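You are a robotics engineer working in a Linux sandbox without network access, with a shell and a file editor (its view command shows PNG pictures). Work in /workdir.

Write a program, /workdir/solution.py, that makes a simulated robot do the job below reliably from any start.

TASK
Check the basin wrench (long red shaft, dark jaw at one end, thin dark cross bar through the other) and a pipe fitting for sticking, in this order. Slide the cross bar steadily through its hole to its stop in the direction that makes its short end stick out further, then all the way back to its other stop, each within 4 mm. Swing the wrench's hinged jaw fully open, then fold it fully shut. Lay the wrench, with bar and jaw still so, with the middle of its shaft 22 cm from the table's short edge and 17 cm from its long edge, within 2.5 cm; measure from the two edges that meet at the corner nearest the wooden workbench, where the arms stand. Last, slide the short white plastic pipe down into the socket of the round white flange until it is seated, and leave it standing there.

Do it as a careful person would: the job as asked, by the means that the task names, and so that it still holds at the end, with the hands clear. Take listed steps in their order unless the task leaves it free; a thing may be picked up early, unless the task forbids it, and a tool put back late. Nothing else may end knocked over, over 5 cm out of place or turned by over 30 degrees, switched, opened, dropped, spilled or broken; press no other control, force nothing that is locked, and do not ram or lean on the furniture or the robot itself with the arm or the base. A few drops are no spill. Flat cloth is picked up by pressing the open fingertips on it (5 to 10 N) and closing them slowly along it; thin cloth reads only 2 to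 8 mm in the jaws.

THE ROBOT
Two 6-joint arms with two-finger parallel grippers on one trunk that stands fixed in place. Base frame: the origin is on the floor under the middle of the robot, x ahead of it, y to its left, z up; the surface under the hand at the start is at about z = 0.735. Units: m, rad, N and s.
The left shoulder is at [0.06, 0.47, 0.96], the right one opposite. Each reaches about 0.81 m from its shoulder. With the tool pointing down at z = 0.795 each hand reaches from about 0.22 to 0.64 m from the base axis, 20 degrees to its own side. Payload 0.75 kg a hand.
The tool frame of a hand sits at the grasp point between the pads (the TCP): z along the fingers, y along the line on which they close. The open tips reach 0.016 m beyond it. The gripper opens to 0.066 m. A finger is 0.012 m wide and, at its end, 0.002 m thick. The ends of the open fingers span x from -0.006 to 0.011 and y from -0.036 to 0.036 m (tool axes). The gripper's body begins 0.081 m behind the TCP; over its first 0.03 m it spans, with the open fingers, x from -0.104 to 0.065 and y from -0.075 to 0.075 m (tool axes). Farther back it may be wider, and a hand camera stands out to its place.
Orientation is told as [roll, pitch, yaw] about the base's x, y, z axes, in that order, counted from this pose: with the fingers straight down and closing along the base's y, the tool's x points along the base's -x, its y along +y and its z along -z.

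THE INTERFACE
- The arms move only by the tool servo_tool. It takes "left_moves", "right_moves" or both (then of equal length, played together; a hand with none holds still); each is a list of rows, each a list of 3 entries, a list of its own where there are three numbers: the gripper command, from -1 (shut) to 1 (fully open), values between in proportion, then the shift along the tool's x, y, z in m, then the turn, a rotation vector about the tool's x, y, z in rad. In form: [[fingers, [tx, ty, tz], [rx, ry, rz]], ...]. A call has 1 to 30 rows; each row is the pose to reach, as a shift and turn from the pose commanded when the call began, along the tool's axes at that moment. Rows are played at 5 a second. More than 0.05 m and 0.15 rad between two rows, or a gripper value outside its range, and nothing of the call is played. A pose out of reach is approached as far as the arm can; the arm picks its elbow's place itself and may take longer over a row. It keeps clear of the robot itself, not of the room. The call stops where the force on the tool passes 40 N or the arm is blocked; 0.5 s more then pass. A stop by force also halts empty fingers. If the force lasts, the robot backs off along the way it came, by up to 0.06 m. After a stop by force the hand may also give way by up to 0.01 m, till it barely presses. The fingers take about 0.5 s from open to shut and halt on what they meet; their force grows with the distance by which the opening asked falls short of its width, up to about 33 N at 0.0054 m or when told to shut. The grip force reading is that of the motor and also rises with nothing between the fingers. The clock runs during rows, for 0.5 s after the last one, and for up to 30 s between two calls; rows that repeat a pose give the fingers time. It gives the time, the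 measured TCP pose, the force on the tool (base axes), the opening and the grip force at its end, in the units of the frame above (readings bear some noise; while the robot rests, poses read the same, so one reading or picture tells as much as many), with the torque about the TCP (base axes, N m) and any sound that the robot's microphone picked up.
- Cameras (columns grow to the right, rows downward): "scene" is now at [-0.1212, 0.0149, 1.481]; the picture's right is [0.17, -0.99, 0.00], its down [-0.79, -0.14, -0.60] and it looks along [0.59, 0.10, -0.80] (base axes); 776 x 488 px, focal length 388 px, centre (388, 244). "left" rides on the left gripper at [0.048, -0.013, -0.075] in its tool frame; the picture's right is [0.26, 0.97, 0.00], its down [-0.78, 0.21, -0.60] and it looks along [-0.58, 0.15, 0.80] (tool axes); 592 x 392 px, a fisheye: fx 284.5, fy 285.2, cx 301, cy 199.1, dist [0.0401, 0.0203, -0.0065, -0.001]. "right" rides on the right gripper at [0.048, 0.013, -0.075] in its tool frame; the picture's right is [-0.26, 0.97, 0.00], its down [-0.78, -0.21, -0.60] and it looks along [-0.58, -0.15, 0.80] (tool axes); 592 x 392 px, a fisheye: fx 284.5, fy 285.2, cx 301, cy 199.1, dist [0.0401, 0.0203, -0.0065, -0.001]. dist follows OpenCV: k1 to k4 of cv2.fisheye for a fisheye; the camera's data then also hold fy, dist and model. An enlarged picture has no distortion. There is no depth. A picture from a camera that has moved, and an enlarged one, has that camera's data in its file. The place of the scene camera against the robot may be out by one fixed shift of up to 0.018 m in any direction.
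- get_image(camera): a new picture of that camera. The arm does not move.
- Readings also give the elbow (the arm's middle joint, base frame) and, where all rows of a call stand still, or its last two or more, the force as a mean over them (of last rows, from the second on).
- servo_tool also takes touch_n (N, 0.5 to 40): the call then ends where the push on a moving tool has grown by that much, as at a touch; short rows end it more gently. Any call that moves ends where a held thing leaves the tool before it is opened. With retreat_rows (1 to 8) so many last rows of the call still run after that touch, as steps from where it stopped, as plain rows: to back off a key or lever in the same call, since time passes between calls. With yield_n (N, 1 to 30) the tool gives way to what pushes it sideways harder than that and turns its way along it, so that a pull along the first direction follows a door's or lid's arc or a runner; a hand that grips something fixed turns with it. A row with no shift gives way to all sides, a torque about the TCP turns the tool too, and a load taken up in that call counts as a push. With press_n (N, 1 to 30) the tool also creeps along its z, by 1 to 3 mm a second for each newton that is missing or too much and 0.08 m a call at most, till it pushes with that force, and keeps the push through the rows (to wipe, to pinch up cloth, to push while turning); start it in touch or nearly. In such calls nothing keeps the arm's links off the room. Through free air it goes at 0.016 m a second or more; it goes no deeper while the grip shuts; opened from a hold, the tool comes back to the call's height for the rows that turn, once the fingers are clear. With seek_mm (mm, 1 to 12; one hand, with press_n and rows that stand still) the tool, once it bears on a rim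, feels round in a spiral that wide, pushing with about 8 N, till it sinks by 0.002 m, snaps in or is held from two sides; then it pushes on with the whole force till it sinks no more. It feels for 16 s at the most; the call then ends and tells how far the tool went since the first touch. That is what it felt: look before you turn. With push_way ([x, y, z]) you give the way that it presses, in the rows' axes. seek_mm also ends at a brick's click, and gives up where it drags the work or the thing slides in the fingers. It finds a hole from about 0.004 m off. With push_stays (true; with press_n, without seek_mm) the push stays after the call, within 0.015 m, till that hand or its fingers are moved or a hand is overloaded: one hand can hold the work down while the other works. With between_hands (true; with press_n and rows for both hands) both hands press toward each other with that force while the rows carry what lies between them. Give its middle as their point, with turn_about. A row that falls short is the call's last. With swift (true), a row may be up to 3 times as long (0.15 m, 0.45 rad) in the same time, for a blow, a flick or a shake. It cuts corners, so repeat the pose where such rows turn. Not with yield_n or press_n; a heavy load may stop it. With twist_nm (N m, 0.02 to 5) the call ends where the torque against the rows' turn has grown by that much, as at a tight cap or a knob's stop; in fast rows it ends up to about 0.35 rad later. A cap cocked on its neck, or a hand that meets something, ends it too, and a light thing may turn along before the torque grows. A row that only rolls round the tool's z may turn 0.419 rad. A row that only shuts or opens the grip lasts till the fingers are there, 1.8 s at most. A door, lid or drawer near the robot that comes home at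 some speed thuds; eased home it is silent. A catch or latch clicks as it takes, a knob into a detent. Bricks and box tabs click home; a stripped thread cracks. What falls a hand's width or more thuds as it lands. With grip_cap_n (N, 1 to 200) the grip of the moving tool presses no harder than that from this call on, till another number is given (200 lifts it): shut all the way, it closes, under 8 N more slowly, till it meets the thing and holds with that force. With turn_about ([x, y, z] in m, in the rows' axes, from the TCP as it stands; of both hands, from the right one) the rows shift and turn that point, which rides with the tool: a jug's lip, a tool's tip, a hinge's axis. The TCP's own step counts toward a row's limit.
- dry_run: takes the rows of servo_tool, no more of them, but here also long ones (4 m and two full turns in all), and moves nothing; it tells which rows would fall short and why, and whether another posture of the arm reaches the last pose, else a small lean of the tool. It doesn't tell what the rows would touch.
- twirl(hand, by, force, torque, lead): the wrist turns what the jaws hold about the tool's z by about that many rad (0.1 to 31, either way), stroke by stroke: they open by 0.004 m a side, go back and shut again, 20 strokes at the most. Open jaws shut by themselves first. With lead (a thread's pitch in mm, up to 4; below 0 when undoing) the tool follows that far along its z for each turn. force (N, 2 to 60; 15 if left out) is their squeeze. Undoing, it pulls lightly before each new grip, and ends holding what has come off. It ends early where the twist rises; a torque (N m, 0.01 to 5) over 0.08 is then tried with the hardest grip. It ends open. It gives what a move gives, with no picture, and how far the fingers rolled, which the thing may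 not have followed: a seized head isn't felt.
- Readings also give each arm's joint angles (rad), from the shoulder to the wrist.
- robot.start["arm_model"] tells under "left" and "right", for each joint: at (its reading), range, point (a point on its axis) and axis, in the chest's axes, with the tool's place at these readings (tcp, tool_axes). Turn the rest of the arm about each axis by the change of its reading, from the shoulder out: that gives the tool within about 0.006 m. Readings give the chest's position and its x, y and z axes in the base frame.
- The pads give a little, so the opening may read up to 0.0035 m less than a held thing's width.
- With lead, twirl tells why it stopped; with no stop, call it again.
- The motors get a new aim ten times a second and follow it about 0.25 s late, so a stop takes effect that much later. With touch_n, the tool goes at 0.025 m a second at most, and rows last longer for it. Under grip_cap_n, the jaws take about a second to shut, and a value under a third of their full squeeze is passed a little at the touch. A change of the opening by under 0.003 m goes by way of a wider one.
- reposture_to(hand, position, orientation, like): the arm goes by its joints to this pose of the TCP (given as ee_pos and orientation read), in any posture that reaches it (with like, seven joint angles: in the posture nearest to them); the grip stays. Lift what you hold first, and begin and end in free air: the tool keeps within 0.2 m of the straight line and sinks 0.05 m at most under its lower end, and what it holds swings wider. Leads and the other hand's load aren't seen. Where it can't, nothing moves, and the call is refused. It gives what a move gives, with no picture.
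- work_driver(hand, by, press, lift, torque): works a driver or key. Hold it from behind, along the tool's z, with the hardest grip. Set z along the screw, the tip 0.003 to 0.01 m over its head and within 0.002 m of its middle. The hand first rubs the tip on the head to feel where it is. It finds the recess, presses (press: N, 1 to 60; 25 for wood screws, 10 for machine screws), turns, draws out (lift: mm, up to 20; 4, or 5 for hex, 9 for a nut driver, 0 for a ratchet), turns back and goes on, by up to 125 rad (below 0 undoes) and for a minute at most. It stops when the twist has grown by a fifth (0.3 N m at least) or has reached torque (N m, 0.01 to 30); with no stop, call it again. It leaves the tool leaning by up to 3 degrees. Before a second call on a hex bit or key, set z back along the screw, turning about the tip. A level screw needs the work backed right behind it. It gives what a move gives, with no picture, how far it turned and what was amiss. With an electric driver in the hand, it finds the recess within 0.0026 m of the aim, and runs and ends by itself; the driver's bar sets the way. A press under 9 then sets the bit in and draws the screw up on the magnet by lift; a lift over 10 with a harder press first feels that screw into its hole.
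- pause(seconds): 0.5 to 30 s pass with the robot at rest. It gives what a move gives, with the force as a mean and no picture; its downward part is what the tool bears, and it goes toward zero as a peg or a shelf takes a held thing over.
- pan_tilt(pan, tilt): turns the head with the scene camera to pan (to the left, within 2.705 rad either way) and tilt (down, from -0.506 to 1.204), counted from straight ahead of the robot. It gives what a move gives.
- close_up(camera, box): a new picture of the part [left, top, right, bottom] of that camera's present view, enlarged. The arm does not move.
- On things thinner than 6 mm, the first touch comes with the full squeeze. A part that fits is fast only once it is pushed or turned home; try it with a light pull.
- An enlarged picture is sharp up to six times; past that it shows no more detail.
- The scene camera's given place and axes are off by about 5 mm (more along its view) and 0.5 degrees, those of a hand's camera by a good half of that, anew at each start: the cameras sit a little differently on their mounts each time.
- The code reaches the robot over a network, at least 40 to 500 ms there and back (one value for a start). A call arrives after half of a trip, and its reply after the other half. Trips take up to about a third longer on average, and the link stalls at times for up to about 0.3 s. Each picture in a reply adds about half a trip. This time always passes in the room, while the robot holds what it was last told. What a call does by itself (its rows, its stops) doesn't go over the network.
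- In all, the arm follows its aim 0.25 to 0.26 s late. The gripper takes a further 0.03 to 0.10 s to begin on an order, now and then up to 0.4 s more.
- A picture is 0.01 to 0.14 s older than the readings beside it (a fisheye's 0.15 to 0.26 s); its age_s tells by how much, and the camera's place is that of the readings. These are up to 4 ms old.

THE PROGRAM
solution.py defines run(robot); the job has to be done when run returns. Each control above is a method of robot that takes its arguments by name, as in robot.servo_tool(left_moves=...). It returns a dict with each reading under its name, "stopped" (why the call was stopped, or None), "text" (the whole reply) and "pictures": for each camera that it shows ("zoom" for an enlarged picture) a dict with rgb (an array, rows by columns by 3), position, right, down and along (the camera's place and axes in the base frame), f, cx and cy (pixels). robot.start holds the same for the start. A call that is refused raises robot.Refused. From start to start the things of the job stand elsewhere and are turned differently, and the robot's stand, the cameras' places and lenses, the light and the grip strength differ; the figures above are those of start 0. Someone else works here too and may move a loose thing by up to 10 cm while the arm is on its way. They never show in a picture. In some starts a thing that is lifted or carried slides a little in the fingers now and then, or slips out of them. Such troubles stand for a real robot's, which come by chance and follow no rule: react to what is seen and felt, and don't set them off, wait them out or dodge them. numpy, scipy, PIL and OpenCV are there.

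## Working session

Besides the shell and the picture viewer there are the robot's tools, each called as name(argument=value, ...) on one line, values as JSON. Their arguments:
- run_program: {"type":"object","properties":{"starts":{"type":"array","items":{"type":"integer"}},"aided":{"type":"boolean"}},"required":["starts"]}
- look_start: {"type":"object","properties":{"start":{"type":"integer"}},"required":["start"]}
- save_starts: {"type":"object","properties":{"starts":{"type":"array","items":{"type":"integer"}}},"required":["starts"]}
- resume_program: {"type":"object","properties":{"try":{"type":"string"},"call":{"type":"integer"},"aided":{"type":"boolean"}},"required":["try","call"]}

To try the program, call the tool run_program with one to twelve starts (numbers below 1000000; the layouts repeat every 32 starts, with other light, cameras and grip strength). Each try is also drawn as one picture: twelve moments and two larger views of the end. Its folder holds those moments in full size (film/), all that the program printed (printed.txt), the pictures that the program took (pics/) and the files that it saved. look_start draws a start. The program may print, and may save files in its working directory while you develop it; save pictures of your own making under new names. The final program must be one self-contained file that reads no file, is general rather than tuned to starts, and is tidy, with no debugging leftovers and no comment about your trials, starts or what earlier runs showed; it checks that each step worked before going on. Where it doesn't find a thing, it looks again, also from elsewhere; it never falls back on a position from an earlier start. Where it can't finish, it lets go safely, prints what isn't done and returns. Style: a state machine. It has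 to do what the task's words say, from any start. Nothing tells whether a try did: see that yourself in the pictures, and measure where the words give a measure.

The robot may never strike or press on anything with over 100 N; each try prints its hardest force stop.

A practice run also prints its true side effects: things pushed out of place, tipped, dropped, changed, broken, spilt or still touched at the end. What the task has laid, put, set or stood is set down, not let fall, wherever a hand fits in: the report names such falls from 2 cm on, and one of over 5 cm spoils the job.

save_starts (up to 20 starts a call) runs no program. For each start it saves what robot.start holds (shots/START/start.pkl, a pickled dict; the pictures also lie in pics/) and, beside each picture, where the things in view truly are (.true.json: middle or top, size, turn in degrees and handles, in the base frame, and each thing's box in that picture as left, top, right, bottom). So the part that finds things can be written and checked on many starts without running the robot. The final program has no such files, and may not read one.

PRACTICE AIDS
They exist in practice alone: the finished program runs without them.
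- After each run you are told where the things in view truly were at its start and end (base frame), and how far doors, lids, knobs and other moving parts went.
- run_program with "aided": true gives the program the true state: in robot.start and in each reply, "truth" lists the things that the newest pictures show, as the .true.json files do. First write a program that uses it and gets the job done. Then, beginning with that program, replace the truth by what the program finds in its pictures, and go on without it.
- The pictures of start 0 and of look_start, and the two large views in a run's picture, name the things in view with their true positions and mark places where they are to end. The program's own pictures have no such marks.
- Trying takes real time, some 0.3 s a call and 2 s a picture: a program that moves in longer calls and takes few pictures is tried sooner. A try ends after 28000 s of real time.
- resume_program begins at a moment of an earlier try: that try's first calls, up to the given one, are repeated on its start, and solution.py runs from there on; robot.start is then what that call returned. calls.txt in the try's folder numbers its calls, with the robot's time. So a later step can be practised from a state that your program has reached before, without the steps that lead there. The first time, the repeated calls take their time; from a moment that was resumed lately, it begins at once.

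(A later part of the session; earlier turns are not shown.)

```bash
cd /workdir && wc -l src/*.py && ls scratch | head -100 && cat tools/build.sh
```

```text
   182 src/a_geo.py
   140 src/b_fit.py
   341 src/c_arm.py
   350 src/d_things.py
   172 src/e_bench.py
   258 src/f_plan.py
   530 src/g_job.py
    63 src/z_dev.py
  2036 total
008_start28.png
008_start28_ba.pkl
008_start28_fit.pkl
008_start4.png
008_start4_ba.pkl
008_start4_fit.pkl
008_start5_ba.pkl
a.png
a.txt
a3.py
b.png
b.txt
b1.py
b2.py
b3.py
b4.py
ba.py
bench33.pkl
bench37.pkl
bench42.pkl
bench50.pkl
bench54.pkl
bench60.pkl
c.txt
c1.py
c1.txt
c2.py
c2.txt
c3.py
c4.py
calib.pkl
cands_pipe.pkl
cmp13.png
cmp13b.png
cmp13c.png
cmp13d.png
cmp13e.png
cmp13f.png
common.py
e1.py
e10.py
e2.py
e2.tmpl
e3.py
e30.py
e4.py
e5.py
e6.py
e7.py
e8.py
e9.py
e_show.py
ed1.py
ed2.py
ed3.py
ed4.py
ed5.py
f1.py
f2.py
final_v11.py
final_v9.py
fr.py
g1.py
g2.py
g3.py
g4.py
h1.py
hand.pkl
hs.py
i1.py
i2.py
i3.py
i4.py
i5.py
i6.py
i7.py
id.py
id2.py
idle.py
k1.py
k10.py
k2.py
k3.py
k4.py
k5.py
k6.py
k7.py
k8.py
k9.py
m0.png
m1.png
m1.py
m10.py
m1a.txt
m1b.txt
m2.png
m2.py
m241.png
m241b.png
m3.png
#!/bin/bash
# usage: build.sh [extra.py]   |   build.sh final   |   build.sh resume runs/NNN/ck_x.pkl
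cd /workdir
if [ "$1" = final ]; then cat src/[a-y]_*.py | grep -v '# dev$' | sed 's/  # final$//' > solution.py
elif [ "$1" = resume ]; then cat src/[a-z]_*.py | grep -v '# final$' > solution.py
cat >> solution.py <<EOT
def run(robot):
    D = restore(Spy(robot), '/workdir/$2')
    D['job'].run_from(getattr(D['job'], D['name']))
EOT
else cat src/[a-z]_*.py $1 | grep -v '# final$' > solution.py; fi
python3 -m py_compile solution.py
```

```bash
cd /workdir && cat src/g_job.py
```

```text
# ---------------------------------------------------------------- the job

CALIBRATION_VIEWS = [(0.24, 0, 0, 0), (0.24, 0.9, -0.3, 0), (0.26, 1.2, -0.2, -0.35), (0.22, 0.3, -0.5, 0.3), (0.28, -0.3, 0, -0.3),
                     (0.24, -1.0, -0.2, 0.3), (0.22, -0.8, -0.4, 0), (0.26, 0, -0.6, 0)]
CAMERA_LIFTS = (0, 0.016, -0.016, 0.032, -0.032)
SLACK = {SLIDE: 0.002, ANGLE: np.radians(3)}
BAR_OVERSHOOT, JAW_OVERSHOOT = 0.011, np.radians(4)
BAR_PRESS, TOUCH = 9.0, 3.5
GOAL_SLACK = 0.016
FLANGE_LEEWAY = 0.04
PIPE_BOX = (120, 0, 480, 340)
ENTRY_SHORT, ENTRY_STEP, ENTRY_WEAVE, ENTRY_DEPTH = 0.004, 0.002, 0.03, 0.003
TRIES = 7


class Job:
    """A state machine: each state does a piece of work and returns the next state."""

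    def __init__(self, robot):
        self.robot = robot
        self.arms = [Arm(robot, side) for side in ('left', 'right')]
        self.bench = Bench(robot)
        self.wrench, self.flange, self.pipe = self.bench.things
        self.planner = Planner(self.bench, [])
        self.steps = {self.slide_bar_out: 'slide the cross bar out to its stop',
                      self.slide_bar_back: 'slide the cross bar back to its other stop',
                      self.swing_jaw: 'swing the jaw open and fold it shut',
                      self.lay_wrench: 'lay the wrench at its place',
                      self.check_wrench: 'check that the bar and the jaw have stayed at their stops',
                      self.seat_pipe: 'seat the pipe in the flange'}
        self.done = set()
        self.visits = collections.Counter()
        self.out = list(self.arms)
        self.in_hand = self.held_pipe = self.socket = None
        self.flange_home = None
        self.pipe_may_stand = False

    def run(self):
        self.run_from(self.set_up)  # dev
    def run_from(self, state):  # dev
        state = self.set_up  # final
        while state is not None:
            checkpoint(self, state.__name__)  # dev
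            self.visits[state] += 1
            if self.visits[state] > TRIES * (4 if state in (self.survey, self.recover) else 1):
                state = self.give_up
            log('==', state.__name__, report(self.robot))  # dev
            try:
                state = state()
                save_kept()  # dev
            except (Trouble, self.robot.Refused) as trouble:
                print('Trouble:', trouble)
                save_kept()  # dev
                state = self.recover

    def next_step(self):
        return next((step for step in self.steps if step not in self.done), self.check_all)

    def finish(self, step):
        self.done.add(step)
        self.planner.tried.clear()

    # ------------------------------------------------------------ states

    def set_up(self):
        """Finds the table, the wrench and its goal; each try looks another way."""
        bench = self.bench
        self.park()
        bench.find_table((0.0, 0.3, -0.3)[(self.visits[self.set_up] - 1) % 3])
        tiles = bench.tiles()
        if not any(bench.find(self.wrench, bench.lifted(tiles, lift), bench.middles, 0.25) for lift in CAMERA_LIFTS):
            raise Trouble('the wrench is not found')
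        bench.find_goal(tiles)
        bench.find(self.flange, tiles, bench.middles, 0.25)
        return self.calibrate

    def calibrate(self):
        """Calibrates the arms that reach the work, and lines them up with the scene camera by the things that both see."""
        bench = self.bench
        for arm in self.arms:
            if arm in self.planner.arms or norm((bench.goal - arm.shoulder)[:2]) > 0.7:
                continue
            marks = [(thing, thing.x) for thing in (self.wrench, self.flange) if bench.confirm(thing)]
            target = (bench.goal + self.wrench.x[:3]) / 2
            poses = [arm.viewpoint(target, *view) for view in CALIBRATION_VIEWS]
            views = [self.look_from(arm, T) for T in poses if T is not None]
            self.park()
            if len(views) < 6 or not arm.calibrate(views):
                raise Trouble('the %s arm could not be calibrated' % arm.side)
            self.line_up(arm, views, [thing for thing, x in marks if bench.confirm(thing) and norm((thing.x - x)[:2]) < 0.003])
            self.planner.arms.append(arm)
        return self.survey

    def survey(self):
        """Finds where everything lies now."""
        bench = self.bench
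        self.park()
        tiles = bench.tiles()
        for thing in bench.things:
            if thing is self.pipe and self.pipe_may_stand and self.pipe_stands():
                continue
            if not bench.confirm(thing) and not (bench.find(thing, tiles, bench.middles, 0.25) and bench.confirm(thing)):
                self.sweep(thing)
        if self.flange_home is None or norm((self.flange.x - self.flange_home)[:2]) > FLANGE_LEEWAY + 0.008:
            self.flange_home = self.flange.x
        bench.map_clutter(tiles)
        return self.next_step()

    def slide_bar_out(self):
        return self.slide_bar(self.slide_bar_out, BAR_TRAVEL, BAR_TRAVEL + BAR_OVERSHOOT)

    def slide_bar_back(self):
        return self.slide_bar(self.slide_bar_back, 0.0, -BAR_OVERSHOOT)

    def swing_jaw(self):
        """Swings the jaw to its open stop and back in one grip, for it does not stay open by itself."""
        wrench = self.wrench
        plan = self.plan_with_room(lambda x: self.planner.swinging(x, JAW_TRAVEL + JAW_OVERSHOOT))
        arm, T = plan.arm, self.grasp(plan)
        self.in_hand = None
        arm.follow(jaw_stroke(wrench.x, T, JAW_TRAVEL + JAW_OVERSHOOT), free=False)
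        log('   stroke', arm.width, report(self.robot))  # dev
        wrench.x[ANGLE] = JAW_TRAVEL
        seen = wrench.track([arm.look()]) or self.bench.confirm(wrench)
        wrench.x[ANGLE] = wrap(yaw_of(arm.pose @ inv(plan.hold)) - wrench.x[3])
        log('   open', seen, np.degrees(wrench.x[ANGLE]).round(1), report(self.robot))  # dev
        opened = seen and self.holds(plan) and wrench.x[ANGLE] > JAW_TRAVEL - SLACK[ANGLE]
        arm.follow(jaw_stroke(wrench.x, arm.pose, -JAW_OVERSHOOT), free=False)
        log('   stroke', arm.width, report(self.robot))  # dev
        if self.ends_at(plan, ANGLE, 0.0) and opened:
            self.finish(self.swing_jaw)
        return self.next_step()

    def lay_wrench(self):
        """Clears the wrench's place of the pipe and the flange, then carries it there."""
        planner, wrench, flange, pipe = self.planner, self.wrench, self.flange, self.pipe
        self.plan_with_room(planner.lifting)
        _, berth = planner.berth(self.flange_home)
        if berth is None:
            raise Trouble('the wrench cannot be carried to its place')
        log('berth', round(_, 2), ((berth[:2] - self.bench.goal[:2]) * 1000).round(), np.degrees(berth[3]).round())  # dev
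        taken = wrench.discs(berth) + [0, 0, 0, 0.006]
        moves = [(wrench, berth)]
        if disc_gap(flange.discs(top=False), taken) < -0.002:
            options = planner.places(flange, self.flange_home, FLANGE_LEEWAY, 0.004, 0)
            moves.insert(0, (flange, planner.free_place(flange, options, taken, but=(wrench, pipe), margin=0)[1]))
            taken = np.vstack([taken, flange.discs(moves[0][1])])
        if disc_gap(pipe.discs(top=False), taken) < 0.002:
            moves.insert(0, (pipe, self.pipe_place(taken)[1]))
        for thing, target in moves:
            self.carry(thing, target)
        self.finish(self.lay_wrench)
        return self.check_wrench

    def check_wrench(self):
        """Makes sure of the wrench's place, and that the bar and the jaw have stayed at their stops."""
        wrench = self.wrench
        self.park()
        if not self.bench.confirm(wrench):
            raise Trouble('the wrench is not where it was laid')
        if not self.wrench_lies_right():
            self.done.discard(self.lay_wrench)
        for j, step, point in ((SLIDE, self.slide_bar_back, (-0.115, -0.005, 0)), (ANGLE, self.swing_jaw, (0.13, -0.01, 0))):
            slack = SLACK[j] * (1.0 if self.visits[self.check_wrench] == 1 else 1.5)
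            if not (wrench.seen[j] and wrench.x[j] < slack):
                self.inspect(apply(wrench.pose, point), j)
            if wrench.x[j] > slack:
                self.done -= {step, self.lay_wrench}
        if self.lay_wrench in self.done:
            self.finish(self.check_wrench)
        return self.survey

    def seat_pipe(self):
        """Takes up the pipe, from a better place if need be, and turns it upright by the socket."""
        planner, pipe = self.planner, self.pipe
        plan = planner.seating_cost()(pipe.x)
        if plan.cost > 2.0:
            cost, place = self.pipe_place(np.zeros((0, 4)))
            if cost < plan.cost - 0.5:
                self.carry(pipe, place)
                return self.seat_pipe
        arm = plan.arm
        self.grasp(plan)
        _, T = planner.seat(arm, plan.hold)
        self.held_pipe, self.socket = held_frame(inv(plan.hold), T), self.flange.x[:3]
        arm.go(self.over(arm.pose), 0.007)
        self.pipe_may_stand = True
        self.turn_pipe(arm, past_socket(T))
        return self.find_socket

    def find_socket(self):
        """Looks at the held pipe, and at the socket past it."""
        arm = self.in_hand[0].arm
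        arm.go(past_socket(self.hung(arm, PLATE_TOP)), 0.006)
        view = arm.look(PIPE_BOX)
        self.sight_pipe(arm, view)
        self.socket = self.sight_socket(arm, view, 1.25)
        log('   off', ((self.pipe_end(arm) - self.socket - Z * BOSS_TOP) * 1000).round(1), report(self.robot).split('|', 3)[-1])  # dev
        keep('insert', [view], G=self.held_pipe, tool=arm.pose, socket=self.socket, mount=arm.mount, first=True)  # dev
        return self.enter_socket

    def enter_socket(self):
        """Dips the low edge of the tilted pipe into the socket, and weaves on toward the far wall till the whole end drops in."""
        arm = self.in_hand[0].arm
        for height in (0.015, 0.007, 0.003, 0):
            arm.go(self.hung(arm, BOSS_TOP + height, ENTRY_TILT, ENTRY_SHORT), 0.004, free=height > 0.005)
        for stage in range(5):
            arm.follow([self.hung(arm, BOSS_TOP - ENTRY_DEPTH - 0.0008 * s, ENTRY_TILT, ENTRY_SHORT - s * ENTRY_STEP)
                        @ frame(turn(Z * ENTRY_WEAVE * np.sin(2 * np.pi * s))) for s in stage + np.linspace(0, 1, 9)], free=False)
            log('   weave', ((self.pipe_end(arm) - self.socket - Z * BOSS_TOP) * 1000).round(1), report(self.robot).split('|', 3)[-1])  # dev
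            if self.pipe_end(arm)[2] < self.socket[2] + BOSS_TOP - ENTRY_DEPTH:
                break
        self.socket = np.r_[self.pipe_end(arm)[:2], self.socket[2]]
        return self.push_home

    def push_home(self):
        """Sets the pipe upright, slides it down till it bears on its seat, and lets go."""
        arm = self.in_hand[0].arm
        arm.go(self.hung(arm, BOSS_TOP - 0.01), 0.002, free=False)
        for height, push, slack in ((BOSS_TOP - 0.014, 0, 0.007), (PLATE_TOP, 0.005, 0.005)):
            T = self.hung(arm, height)
            arm.go(raised(T, -push), 0.002, free=False)
            log('   in', (gap(T, arm.pose) * 1000).round(1), report(self.robot))  # dev
            if arm.pose[2, 3] > T[2, 3] + slack:
                arm.go(raised(arm.pose, 0.04), 0.004)
                return self.find_socket
        socket = self.sight_socket(arm, arm.look(PIPE_BOX), 1.1)
        if norm((socket - self.pipe_end(arm))[:2]) > 0.008:
            raise Trouble('the pipe is not in the socket')
        self.flange.x = np.r_[socket[:2], self.flange.x[2:]]
        self.let_go(arm, 0.045, -arm.pose[:3, 2])
        arm.go(raised(arm.pose, 0.07))
        return self.check_all

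    def check_all(self):
        """With the hands clear, makes sure that everything holds."""
        self.park()
        if not self.pipe_stands():
            raise Trouble('the pipe is not seated')
        if not (self.bench.confirm(self.wrench) and self.wrench_lies_right()):
            self.done.discard(self.check_wrench)
            raise Trouble('the wrench is not at its place')
        print('The job is done.')

    def recover(self):
        self.free_hands()
        if self.bench.goal is None:
            return self.set_up
        return self.survey if self.visits[self.survey] else self.calibrate

    def give_up(self):
        try:
            self.free_hands()
            self.park()
        except (Trouble, self.robot.Refused) as trouble:
            print('Trouble:', trouble)
        print('Not done:', '; '.join(text for step, text in self.steps.items() if step not in self.done) or 'the last check')

    # ------------------------------------------------------------ looking

    def look_from(self, arm, T):
        self.bring(arm, T)
        return arm.look()

    def line_up(self, arm, views, things):
        """Shifts and turns an arm's frame so that it has these things where the scene camera has them."""
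        for thing in things:
            keep('track', views, name=thing.name, x=thing.x, radius=0.06)  # dev
            seen = thing.in_depth(views, 0.06)
            if seen is not None:
                arm.base = flat_frame(*thing.x[:3], thing.x[3] - seen[3]) @ frame(p=-seen[:3])
                log('lined up', arm.side, thing.name, ((thing.x - seen)[:4] * 1000).round(1))  # dev
                return
        raise Trouble('the %s arm could not be lined up with the scene camera' % arm.side)

    def sweep(self, thing):
        """Looks for a thing with the hands' cameras, all over the table within reach, the nearest places first."""
        bench = self.bench
        targets = [bench.goal + (dx, dy, 0) for dx in (-0.17, 0, 0.17) for dy in np.arange(-2, 3) * 0.17]
        for target in sorted(targets, key=lambda p: norm((p - thing.x[:3])[:2])):
            arm = min(self.planner.arms, key=lambda a: norm(a.shoulder - target))
            T = arm.viewpoint(target, 0.25) if bench.table.inside(target) > -0.03 else None
            if T is not None and bench.find(thing, [self.look_from(arm, T)], [target], 0.14):
                return
        raise Trouble('the %s is not found' % thing.name)

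    def inspect(self, point, j):
        """Measures the bar or the jaw from close by."""
        wrench = self.wrench
        options = [(arm.cost([T]) + (arm not in self.out), arm, T) for arm in self.planner.arms for yaw in (0, 0.7, -0.7)
                   for T in [arm.viewpoint(point, 0.19, yaw)] if T is not None]
        for _, arm, T in sorted(options, key=first_of)[:3]:
            if wrench.track([self.look_from(arm, T)]) and wrench.seen[j]:
                return
        raise Trouble('the wrench is unclear')

    def wrench_lies_right(self):
        log('off goal', ((self.wrench.x[:2] - self.bench.goal[:2]) * 1000).round(1))  # dev
        return norm(self.wrench.x[:2] - self.bench.goal[:2]) < GOAL_SLACK

    def pipe_stands(self):
        """Tells, and keeps in mind, whether the scene camera shows the pipe seated."""
        flange = self.flange
        view = self.bench.look(flange.x, 0.14)
        keep('stands', [view], x=flange.x)  # dev
        self.done.discard(self.seat_pipe)
        for dx, dy in itertools.product((0, -0.006, 0.006), repeat=2):
            fit = Fit([view], STANDING, standing_poses, np.r_[flange.x[:2] + (dx, dy), 0, 0, 0], STANDING_SPREAD, flange.reaches)
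            log('   stands', (fit.x * 1000).round(1), [round(float(fit.support(b)), 2) for b in range(3)])  # dev
            if fit.support(0) > 0.5 and fit.support(2) > 0.85 and abs(fit.x[2]) < 0.003:
                self.done.add(self.seat_pipe)
                self.pipe.x = np.r_[fit.x[:2], self.pipe.x[2:]]
                return True
        return False

    # ------------------------------------------------------------ moving

    def bring(self, arm, T):
        """Takes an empty hand to a pose, with the other arm out of the way."""
        self.park(but=arm)
        far = arm not in self.out
        self.out = [arm]
        arm.travel(T, 0.22 if far else 0.14 if self.pipe_may_stand else TALL_CLUTTER + 0.005)

    def park(self, but=None):
        for arm in [arm for arm in self.out if arm is not but]:
            arm.travel(frame(DOWN, (0.3, np.sign(arm.shoulder[1]) * 0.55, 1.05)), 0.25)
            self.out.remove(arm)

    def approach(self, plan):
        """Hovers over a grip till the hand's camera shows that the thing lies still under it. Gives the grip's pose.
        Where the picture is burnt out, the scene camera is believed."""
        if plan.arm is None:
            raise Trouble('no hand can take a grip that is needed')
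        arm, thing = plan.arm, plan.thing
        T = thing.poses(thing.x)[plan.part] @ plan.hold
        log('plan', thing.name, plan.part, round(plan.cost, 2), arm.side, np.degrees(arm.joint_path([T])[0]).round())  # dev
        self.planner.tried.append((arm, T))
        for _ in range(5):
            view = self.look_from(arm, raised(T, HOVER))
            if not thing.track([view]) and not thing.lost_in_glare(view):
                thing.missed()
                raise Trouble('the %s is not where it was' % thing.name)
            last, T = T, thing.poses(thing.x)[plan.part] @ plan.hold
            if norm(gap(last, T)[:3]) < 0.005:
                return T
        raise Trouble('the %s does not lie still' % thing.name)

    def grasp(self, plan):
        """Comes down on a grip, eases off the table if the fingertips bear on it, and shuts them. Gives the pose of the grip as taken."""
        arm, T = plan.arm, self.approach(plan)
        arm.grip(plan.grip.opening)
        arm.go(raised(T, 0.03))
        bearings = []
        for height in (0.02, 0.01, 0):
            bearings.append(arm.bearing)
            arm.go(raised(T, height), 0.005, free=height > 0)
            if arm.pose[2, 3] - T[2, 3] > height + 0.003:
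                arm.go(raised(T, height - 0.001), free=False)
            log('   down', (gap(raised(T, height), arm.pose) * 1000).round(1))  # dev
            if arm.pose[2, 3] - T[2, 3] > height + 0.0045:
                raise Trouble('the fingers came down on something')
        if arm.bearing > np.mean(bearings) + TOUCH:
            log('   touch', bearings, arm.bearing)  # dev
            arm.go(raised(T, arm.pose[2, 3] - T[2, 3] + 0.0015))
        arm.grip(0)
        log('   held', arm.width, (gap(T, arm.pose) * 1000).round(1), report(self.robot))  # dev
        if not self.holds(plan):
            plan.thing.missed()
            raise Trouble('the fingers missed the %s' % plan.thing.name)
        self.in_hand = plan, raised(T, arm.pose[2, 3] - T[2, 3])
        return self.in_hand[1]

    def let_go(self, arm, opening, way=Z):
        arm.relax()
        arm.grip(opening)
        self.in_hand = None
        arm.go(shifted(arm.pose, way * HOVER), 0.012)
        arm.grip(OPEN)

    def holds(self, plan):
        return abs(plan.arm.width - plan.grip.width) < 0.004

    def slide_bar(self, step, stop, beyond):
        """Slides the bar against a stop in one even stroke, pressing it down lightly so that the wrench stays put."""
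        wrench = self.wrench
        plan = self.plan_with_room(lambda x: self.planner.sliding(x, beyond))
        T = self.grasp(plan)
        self.in_hand = None
        pressed = raised(T, -plan.arm.give(BAR_PRESS))
        log('   press', round(plan.arm.give(BAR_PRESS) * 1000, 1))  # dev
        plan.arm.follow([pressed] * 2 + bar_stroke(wrench.x, pressed, beyond), free=False)
        log('   stroke', (gap(bar_stroke(wrench.x, T, beyond)[-1], plan.arm.pose) * 1000).round(1), plan.arm.width, report(self.robot))  # dev
        if self.ends_at(plan, SLIDE, stop):
            self.finish(step)
        return self.next_step()

    def ends_at(self, plan, j, stop):
        """Lets go of the bar or the jaw, and tells whether it is seen at this stop."""
        wrench, point = self.wrench, plan.arm.pose[:3, 3]
        wrench.x[j] = stop
        self.let_go(plan.arm, plan.grip.opening)
        if not (wrench.track([plan.arm.look()]) and wrench.seen[j]):
            self.inspect(point, j)
        return (wrench.x[j] > stop - SLACK[j]) if stop else (wrench.x[j] < SLACK[j])

    def plan_with_room(self, plan_at):
        """The plan for some work on the wrench. Where that is cramped, it is first carried to a better place, well off its goal."""
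        wrench, planner = self.wrench, self.planner
        plan = plan_at(wrench.x)
        if plan.cost > 1.8:
            options = [x for x in planner.places(wrench, wrench.x, 0.2, 0.02, 0.7) if norm(x[:2] - self.bench.goal[:2]) > 0.045]
            cost, place = planner.free_place(wrench, options, np.zeros((0, 4)), lambda x: plan_at(x).cost,
                                             lambda x: 0.4 * planner.swinging(x, JAW_TRAVEL).cost, lambda x: 0.3 * planner.lifting(x).cost)
            log('room', round(plan.cost, 2), round(cost, 2), place)  # dev
            if cost < plan.cost - 0.2:
                self.carry(wrench, place)
                return plan_at(wrench.x)
        return plan

    def pipe_place(self, avoid):
        seating = self.planner.seating_cost()
        options = self.planner.places(self.pipe, self.pipe.x, 0.26, 0.02, 1.5)
        return self.planner.free_place(self.pipe, options, avoid, lambda x: seating(x).cost)

    def carry(self, thing, target):
        """Carries a thing low over the table and sets it down."""
        if target is None:
            raise Trouble('there is no place for the %s' % thing.name)
        plan = self.planner.carrying(thing, target)
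        arm, T = plan.arm, self.grasp(plan)
        _, lift = self.planner.passage(thing, target, self.planner.passages(thing, target), arm, T)
        way = carried(thing, target, T, 0.01 if lift else 0.004, 0.05)
        E = way[-1]
        if lift:
            arm.weight = thing.weight
            arm.go(raised(T, LOW_LIFT), 0.005)
            log('   lifted', lift, (gap(raised(T, LOW_LIFT), arm.pose) * 1000).round(1), report(self.robot))  # dev
            if arm.pose[2, 3] < T[2, 3] + LOW_LIFT / 2:
                arm.strength = arm.moment(arm.q + arm.zero, thing.weight) - 0.4
                raise Trouble('the %s is too heavy at this reach' % thing.name)
            arm.go(raised(T, lift), 0.006)
        arm.follow([raised(P, lift) for P in way], free=lift > 0)
        log('   carried', (gap(raised(E, lift), arm.pose) * 1000).round(1), arm.width, report(self.robot))  # dev
        if not self.holds(plan):
            raise Trouble('the %s has slipped in the fingers' % thing.name)
        if norm(gap(raised(E, lift), arm.pose)[:2]) > 0.012:
            self.planner.blocked.append((thing, lift))
            raise Trouble('the %s caught on something' % thing.name)
        self.in_hand = plan, E
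        arm.go(raised(E, min(lift, 0.007)), 0.004, free=lift > 0)
        arm.go(raised(E, -0.002), 0.0025, free=False)
        log('   set', (gap(E, arm.pose) * 1000).round(1), report(self.robot))  # dev
        self.let_go(arm, plan.grip.opening)
        thing.x = np.r_[target[:4], thing.x[4:]]
        if not thing.track([arm.look()]):
            raise Trouble('the %s is not where it was set down' % thing.name)

    def over(self, T):
        """The pose above a grip of the lying pipe from which it can be turned upright."""
        return raised(T, max(0.035, self.bench.headroom(apply(T @ self.held_pipe, PIPE_SKIN)).max()))

    def turn_pipe(self, arm, T):
        arm.travel(T, 0.045, apply(self.held_pipe, PIPE_SKIN), self.bench.headroom)

    def pipe_end(self, arm):
        return apply(arm.pose @ self.held_pipe, X * PIPE_LENGTH / 2)

    def hung(self, arm, height, tilt=0.0, short=0.0):
        """The tool's pose at which the held pipe's lower end is at this height over the flange's origin.
        The pipe may lean away from the hand, and its end fall short of the middle."""
        T, ahead = arm.pose, heading(arm.pose)
        T = frame(turn(np.cross(Z, ahead) * tilt) @ turn(np.cross((T @ self.held_pipe)[:3, 0], -Z)) @ T[:3, :3], T[:3, 3])
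        return shifted(T, self.socket + Z * height - ahead * short - apply(T @ self.held_pipe, X * PIPE_LENGTH / 2))

    def sight_pipe(self, arm, view):
        """Corrects the pipe's pose in the tool's frame. The pads centre it, but it may have slid or tipped between them."""
        view = copy.copy(view)
        view.pose, view.features = arm.mount, edge_features(view.rgb, 0.5)

        def poses(x):
            return [self.held_pipe @ frame(turn([0, x[3], x[4]]), x[:3])]

        def fit(along, tilt, play):
            return Fit([view], Pipe.bodies, poses, [along, 0, 0, tilt, 0], [0.003, 0.0006, 0.002, play, 0.01], FINE_REACHES[1:])

        firm = [fit(along, 0, 0) for along in np.arange(-7, 8) * 0.002]
        tipped = [fit(along, tilt, 0.03) for along in np.arange(-4, 5) * 0.003 for tilt in (0.05, -0.05, 0.15, -0.15, 0.25, -0.25)]
        best = max(firm + tipped, key=lambda f: f.support() - 0.4 * abs(f.x[3]) - 3 * abs(f.x[0]))
        log('   pipe', (best.x * 1000).round(1), round(float(best.support()), 2))  # dev
        if best.support() < 0.55 or not self.holds(self.in_hand[0]):
            raise Trouble('the pipe is not in the fingers as it should be')
        self.held_pipe = poses(best.x * [1, 0, 1, 1, 0])[0]

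    def sight_socket(self, arm, view, least):
        """The flange's place, as this hand sees it past the pipe. Its plate and its boss must have this much support together."""
        flange, pipe_pose = self.flange, view.pose @ inv(arm.mount) @ self.held_pipe
        fit = max((Fit([view], flange.bodies + [Pipe.bodies[0][:1]], lambda x: flange.poses(np.r_[x, 0]) + [pipe_pose],
                       self.socket + (dx, dy, 0), (0.005, 0.005, 0.002), FINE_REACHES)
                   for dx, dy in itertools.product(np.arange(-2, 3) * 0.005, repeat=2)), key=lambda f: f.support(0) + f.support(1))
        log('   socket', ((fit.x - self.socket) * 1000).round(1), [round(float(fit.support(b)), 2) for b in range(2)])  # dev
        if fit.support(0) + fit.support(1) < least:
            raise Trouble('the flange is not where it was')
        return fit.x

    def free_hands(self):
        """Sets down what a hand holds, opens the fingers and lifts them clear."""
        held, self.in_hand = self.in_hand, None
        if held is not None and held[0].arm.width > held[0].grip.width - 0.004:
            plan, T = held
            arm = plan.arm
            if plan.thing is self.pipe and (arm.pose @ inv(plan.hold))[2, 2] < 0.8:
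                arm.go(raised(arm.pose, 0.04), 0.005)
                self.turn_pipe(arm, self.over(T))
            arm.go(raised(T, max(0.0, arm.pose[2, 3] - T[2, 3])), 0.01)
            arm.go(T, 0.003, free=False)
        for arm in self.out:
            if arm.fingers < 1:
                self.let_go(arm, max(arm.width + 0.015, 0.03))


def held_frame(G, T):
    """The held pipe's pose in the tool's frame, with +x toward the end that is down at the tool's pose T, and y along the tool's."""
    axis = G[:3, 0] * -np.sign((T @ G)[2, 0])
    return frame(np.array([axis, Y, np.cross(axis, Y)]).T, G[:3, 3])


def run(robot):
    robot = Spy(robot)  # dev
    Job(robot).run()
```

```bash
cd /workdir && cat src/f_plan.py
```

```text
# ---------------------------------------------------------------- choosing grips and places

HOVER, LOW_LIFT, HIGH_LIFT, BOSS_LIFT = 0.055, 0.018, 0.046, 0.064
TIP_FLOOR = TABLE + 0.0025
ENTRY_TILT = 0.25
HAND_DISCS = np.array([(x, y, -0.081) for x in np.linspace(-0.094, 0.055, 5) for y in np.linspace(-0.065, 0.065, 5)])

Grip = collections.namedtuple('Grip', 'point closing opening width floor leans rolls')
Plan = collections.namedtuple('Plan', 'cost arm thing part grip hold')
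NO_PLAN = Plan(np.inf, *[None] * 5)

BAR_GRIPS = [Grip((-0.1206, -0.0225, -0.001), 0.1, 0.030, 0.0089, TIP_FLOOR + 0.001, (0, -0.15, 0.15), (0, -0.12, 0.12))]
JAW_GRIPS = [Grip((-0.001, -0.028, 0), 0, 0.044, 0.026, TIP_FLOOR + 0.001, (0, -0.2, 0.2, -0.4, 0.4), (0, -0.15, 0.15))]
SHAFT_GRIPS = [Grip((x, 0, 0), np.pi / 2, 0.030, 0.016, TIP_FLOOR - 0.0005, (0, -0.25, 0.25, -0.45, 0.45), (0,))
               for x in (0, -0.008, 0.008)]
BOSS_GRIPS = [Grip((0, 0, 0.022), closing, 0.05, 0.031, TABLE + 0.011, (0, -0.3, 0.3, -0.55, 0.55), (0,))
              for closing in np.arange(0, 3.1, np.pi / 6)]
PIPE_GRIP = Grip((0, 0, 0), np.pi / 2, 0.042, 0.0195, TIP_FLOOR - 0.0005, (0, -0.25, 0.25, -0.5, 0.5), (0, -0.15, 0.15))
CRAMPED_PIPE_GRIPS = [PIPE_GRIP._replace(point=(x, 0, 0), opening=0.032, leans=(0, -0.3, 0.3), rolls=(-0.3, 0.3)) for x in (0, -0.03, 0.03)]
SEATING_GRIPS = [PIPE_GRIP._replace(point=(x, 0, 0), leans=(-0.4, -0.55, -0.7)) for x in (-0.018, 0.018)]
CARRYING_GRIPS = {Wrench: SHAFT_GRIPS, Flange: BOSS_GRIPS, Pipe: [PIPE_GRIP] + CRAMPED_PIPE_GRIPS}


def pinch(point, closing, lean, roll, grip):
    """The tool's pose with the point between the fingers and their lowest corner at the grip's floor."""
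    R = turn(Z * (closing - np.pi / 2)) @ turn(X * roll) @ turn(Y * lean) @ DOWN
    lowest = min(R[2] @ [x, y * grip.opening / 2, 0] for x in (-0.005, 0.005) for y in (-1, 1))
    depth = (point[2] + lowest - grip.floor) / -R[2, 2]
    return frame(R, point - R @ [0.004, 0, TIP - depth])


def pinches(part, grip):
    """The ways to take a grip of a part that lies at this pose, each with a cost for its slant."""
    point = apply(part, grip.point)
    for flip, lean, roll in itertools.product((0, np.pi), grip.leans, grip.rolls):
        yield 0.6 * abs(lean) + 2.5 * abs(roll), pinch(point, yaw_of(part) + grip.closing + flip, lean, roll, grip)


def hand_discs(T, opening):
    """The room that the open fingers and the hand's body take."""
    fingers = [(0.003, side * (opening / 2 + out), z, radius) for side in (-1, 1)
               for out, z, radius in ((0.001, TIP, 0.005), (0.003, TIP - 0.008, 0.007), (0.006, TIP - 0.02, 0.01), (0.014, -0.04, 0.018))]
    discs = np.vstack([fingers, np.c_[HAND_DISCS, np.full(len(HAND_DISCS), 0.012)]])
    return np.c_[apply(T, discs[:, :3]), discs[:, 3]]


def raised(T, height):
    return shifted(T, Z * height)


def bar_stroke(x, T, slide):
    return between(T, shifted(T, turn(Z * x[3]) @ Y * (x[4] - slide)), 0.0018)


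def jaw_stroke(x, T, angle):
    pivot = apply(flat_frame(*x[:4]), JAW_PIVOT)
    return [swung(T, pivot, Z * a) for a in np.linspace(0, angle - x[5], int(abs(angle - x[5]) / 0.05) + 2)[1:]]


def stand_gap(discs):
    return (discs[:, 0] - discs[:, 3]).min() - STAND_FRONT


def route(thing, target, n):
    """A thing's places on its way to a target. The way bows out where it would pass close by the robot's stand."""
    s = np.linspace(0, 1, n + 1)[1:]
    way = thing.x + np.outer(s, target - thing.x)
    if min(thing.x[0], target[0]) - thing.size < STAND_FRONT + 0.03:
        way[:, 0] += np.clip([0.03 - stand_gap(thing.discs(x)) for x in way], 0, 0.15 * np.minimum(s, 1 - s))
    return way


def carried(thing, target, T, step, angle):
    """The tool's poses that take a thing along its route, from a grip at T."""
    n = int(max(norm((target - thing.x)[:2]) / step, abs(target[3] - thing.x[3]) / angle)) + 1
    return [flat_frame(*x[:4]) @ inv(thing.pose) @ T for x in route(thing, target, n)]


def upright(place, azimuth):
    """The pose of the pipe with its +x end down at a place."""
    R = turn(Z * azimuth)
    return frame(np.array([-Z, R @ Y, R @ X]).T, place + Z * PIPE_LENGTH / 2)


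def end_down(hold):
    """A hold on the pipe, in that frame of the pipe whose +x end the fingers point to; that end goes into the socket."""
    return hold if hold[0, 2] > 0 else flat_frame(0, 0, 0, np.pi) @ hold


def heading(T):
    """The level way in which the fingers point."""
    return unit(T[:3, 2] * [1, 1, 0])


def past_socket(T):
    """The tool's pose, from the one T with the pipe seated, at which its camera sees the whole socket in front of the pipe."""
    return shifted(T, heading(T) * 0.022 + Z * 0.045)


def cheapest(options, rough, *finer, most=250):
    """The option with the least sum of costs, and that sum. The finer costs are reckoned only while an option may still win."""
    best, least = None, np.inf
    for cost, option in sorted(((rough(option), option) for option in options), key=first_of)[:most]:
        for more in finer:
            if cost < least - 0.05:
                cost += more(option)
            else:
                break
        else:
            if cost < least:
                best, least = option, cost
    return least, best


class Planner:
    """Weighs arms, grips and places. A cost under 1 is easy; over 2, something is in the way or hard to reach."""

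    def __init__(self, bench, arms):
        self.bench, self.arms = bench, arms
        self.tried, self.blocked = [], []

    def grudge(self, arm, T):
        return sum(other is arm and norm(gap(T, F) * [10, 10, 10, 1, 1, 1]) < 0.2 for other, F in self.tried) * 0.6

    def plan(self, thing, x, body, grips, motion, more=None):
        """The best arm and grip for a motion, which gives the tool's poses that follow the pose of the grip.
        A further cost may be given as a function of the arm and that pose."""
        part = thing.poses(x)[body]

        def reach(option):
            arm, _, _, T = option
            poses = motion(T)
            return arm.cost([raised(T, HOVER), T] + poses + [raised(poses[-1], HOVER)]) + self.grudge(arm, T)

        def room(option):
            _, grip, _, T = option
            return self.bench.crowding(np.vstack([hand_discs(P, grip.opening) for P in [T] + motion(T)]), thing, leeway=0.003)

        def rest(option):
            return more(option[0], option[3]) if more else 0.0

        options = [(arm, grip, slant + 0.03 * k, T) for k, grip in enumerate(grips) for slant, T in pinches(part, grip) for arm in self.arms]
        cost, option = cheapest(options, lambda option: option[2], reach, room, rest)
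        if option is None:
            return NO_PLAN
        arm, grip, _, T = option
        return Plan(cost, arm, thing, body, grip, inv(part) @ T)

    def sliding(self, x, slide):
        wrench = self.bench.wrench
        plan = self.plan(wrench, x, 1, BAR_GRIPS, lambda T: bar_stroke(x, T, slide)[-1:])
        swept = wrench.discs(np.r_[x[:4], slide, x[5]], top=False)[len(wrench.room[0]):-len(wrench.room[2])]
        return plan._replace(cost=plan.cost + 0.5 * self.bench.crowding(swept, wrench) + self.jostling(x, [x[ANGLE]]))

    def swinging(self, x, angle):
        plan = self.plan(self.bench.wrench, x, 2, JAW_GRIPS, lambda T: jaw_stroke(x, T, angle)[::-6][::-1])
        return plan._replace(cost=plan.cost + self.jostling(x, np.linspace(0, angle, 4)))

    def jostling(self, x, angles):
        """Grows as the jaw, at these angles, nears the clutter. The wrench shifts a little while it is worked on."""
        wrench = self.bench.wrench
        discs = np.vstack([wrench.discs(np.r_[x[:ANGLE], angle], top=False)[-len(wrench.room[2]):] for angle in angles])
        return 0.5 * nearness(self.bench.clutter_gap(discs) - 0.01)

    def lifting(self, x):
        wrench = self.bench.wrench
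        return self.plan(wrench, x, 0, SHAFT_GRIPS[:1], lambda T: [T], lambda arm, T: 2.5 * (not arm.can_carry([T, raised(T, LOW_LIFT)], wrench.weight)))

    def passages(self, thing, target):
        """The costs and heights for taking a thing past all that lies on its way to a place, the best first. At no height it is drawn.
        The long wrench passes higher over the flange's boss, for an end may dip in the fingers."""
        way = np.vstack([thing.discs(x, top=False) for x in route(thing, target, 11)])
        stand = nearness((stand_gap(way) - 0.004) / 2)
        over_boss = thing is self.bench.wrench and disc_gap(way, self.bench.flange.discs()[1:]) < 0.004
        return sorted((extra + self.bench.crowding(way + [0, 0, lift - 0.008, 0], thing) + self.blocked.count((thing, lift)), lift)
                      for lift, extra in ((LOW_LIFT, 0.2 * stand), (BOSS_LIFT if over_boss else HIGH_LIFT, 0.6 + stand), (0, 1.0)))

    def passage(self, thing, target, passages, arm, T):
        """The best of these passages that an arm has the strength for, from a grip at T."""
        way = [T] + carried(thing, target, T, 0.05, 0.3)
        return next((cost, lift) for cost, lift in passages if not lift or arm.can_carry([T] + [raised(P, lift) for P in way], thing.weight))

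    def carrying(self, thing, target):
        """The plan for carrying a thing; its cost leaves out that of the best passage."""
        passages = self.passages(thing, target)
        return self.plan(thing, thing.x, 0, CARRYING_GRIPS[type(thing)], lambda T: carried(thing, target, T, 0.15, 0.8),
                         lambda arm, T: self.passage(thing, target, passages, arm, T)[0] - passages[0][0])

    def seat(self, arm, hold):
        """The cost and the tool's pose for seating the pipe, with the tool at this pose in the pipe's frame."""
        bench, seat = self.bench, self.bench.flange.x[:3] + Z * PLATE_TOP

        def reach(T):
            tilted = raised(swung(T, seat, np.cross(Z, heading(T)) * ENTRY_TILT), BOSS_TOP)
            return arm.cost([past_socket(T), tilted, T, T @ frame(p=-Z * HOVER)])

        poses = [upright(seat, a) @ end_down(hold) for a in np.arange(-np.pi, np.pi, 0.17)]
        return cheapest(poses, lambda T: abs(wrap(np.arctan2(T[1, 2], T[0, 2]) - arm.azimuth(T[:3, 3]))) * 0.2,
                        lambda T: 2 * nearness((apply(T, HAND_BODY)[:, 2].min() - TABLE - 0.008) / 4),
                        reach, lambda T: bench.crowding(hand_discs(T, 0.03), bench.pipe), most=24)

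    def seating_cost(self):
        """A function that gives the plan for seating the pipe from a place."""
        known = {}

        def seating(x):
            def afterwards(arm, T):
                hold = inv(flat_frame(*x[:4])) @ T
                key = arm.side, *np.round((end_down(hold)[:3, 2:]).ravel(), 3)
                if key not in known:
                    known[key] = self.seat(arm, hold)[0]
                return known[key]

            return self.plan(self.bench.pipe, x, 0, SEATING_GRIPS, lambda T: [T], afterwards)

        return seating

    def places(self, thing, middle, radius, step, swing, turn_step=0.2):
        s = np.arange(-(radius // step), radius // step + 1) * step
        turns = np.arange(-(swing // turn_step), swing // turn_step + 1) * turn_step
        return [np.r_[middle[:2] + (dx, dy), thing.x[2], thing.x[3] + a, thing.x[4:]]
                for dx, dy, a in itertools.product(s, s, turns) if np.hypot(dx, dy) <= radius]

    def effort(self, thing, x):
        return 2 * norm((x - thing.x)[:2]) + 0.2 * abs(x[3] - thing.x[3])

    def free_place(self, thing, options, avoid, *finer, but=(), margin=0.006):
        """The cost and the best of these places to carry a thing to, clear of all else and of the discs to avoid."""
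        bench = self.bench

        def rough(x):
            discs = thing.discs(x, top=False) + [0, 0, 0, margin]
            return self.effort(thing, x) + bench.exposure(discs) + bench.crowding(discs, thing, *but) + nearness(disc_gap(discs, avoid))

        return cheapest(options, rough, lambda x: self.passages(thing, x)[0][0], *finer, lambda x: self.carrying(thing, x).cost)

    def berth(self, flange_home):
        """How the wrench is to lie at the goal. Being in the way counts against the pipe's and the flange's present places."""
        bench = self.bench
        wrench, pipe, flange = bench.wrench, bench.pipe, bench.flange

        def rough(x):
            discs = wrench.discs(x, top=False)
            in_way = disc_gap(discs, flange.discs())
            shift = max(0.0, PLATE_RADIUS + 0.008 - (norm(discs[:, :2] - flange_home[:2]) - discs[:, 3]).min())
            return (self.effort(wrench, x) + (norm(x[:2] - bench.goal[:2]) / 0.012) ** 2 + 0.1 * bench.exposure(discs)
                    + nearness(bench.clutter_gap(discs) - 0.006) + min(1.0, nearness(disc_gap(discs, pipe.discs()) - 0.006))
                    + min(nearness(in_way - 0.002), 1 + (shift / 0.032) ** 4))

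        def reach(x):
            move, passages = flat_frame(*x[:4]) @ inv(wrench.pose), self.passages(wrench, x)
            ways = [(slant, arm, T) for slant, T in pinches(wrench.pose, SHAFT_GRIPS[0]) for arm in self.arms]
            return cheapest(ways, first_of, lambda way: way[1].cost([way[2], move @ way[2]]),
                            lambda way: self.passage(wrench, x, passages, *way[1:])[0])[0]

        return cheapest(self.places(wrench, bench.goal, 0.0121, 0.004, 1.3, 0.1), rough, reach)
```

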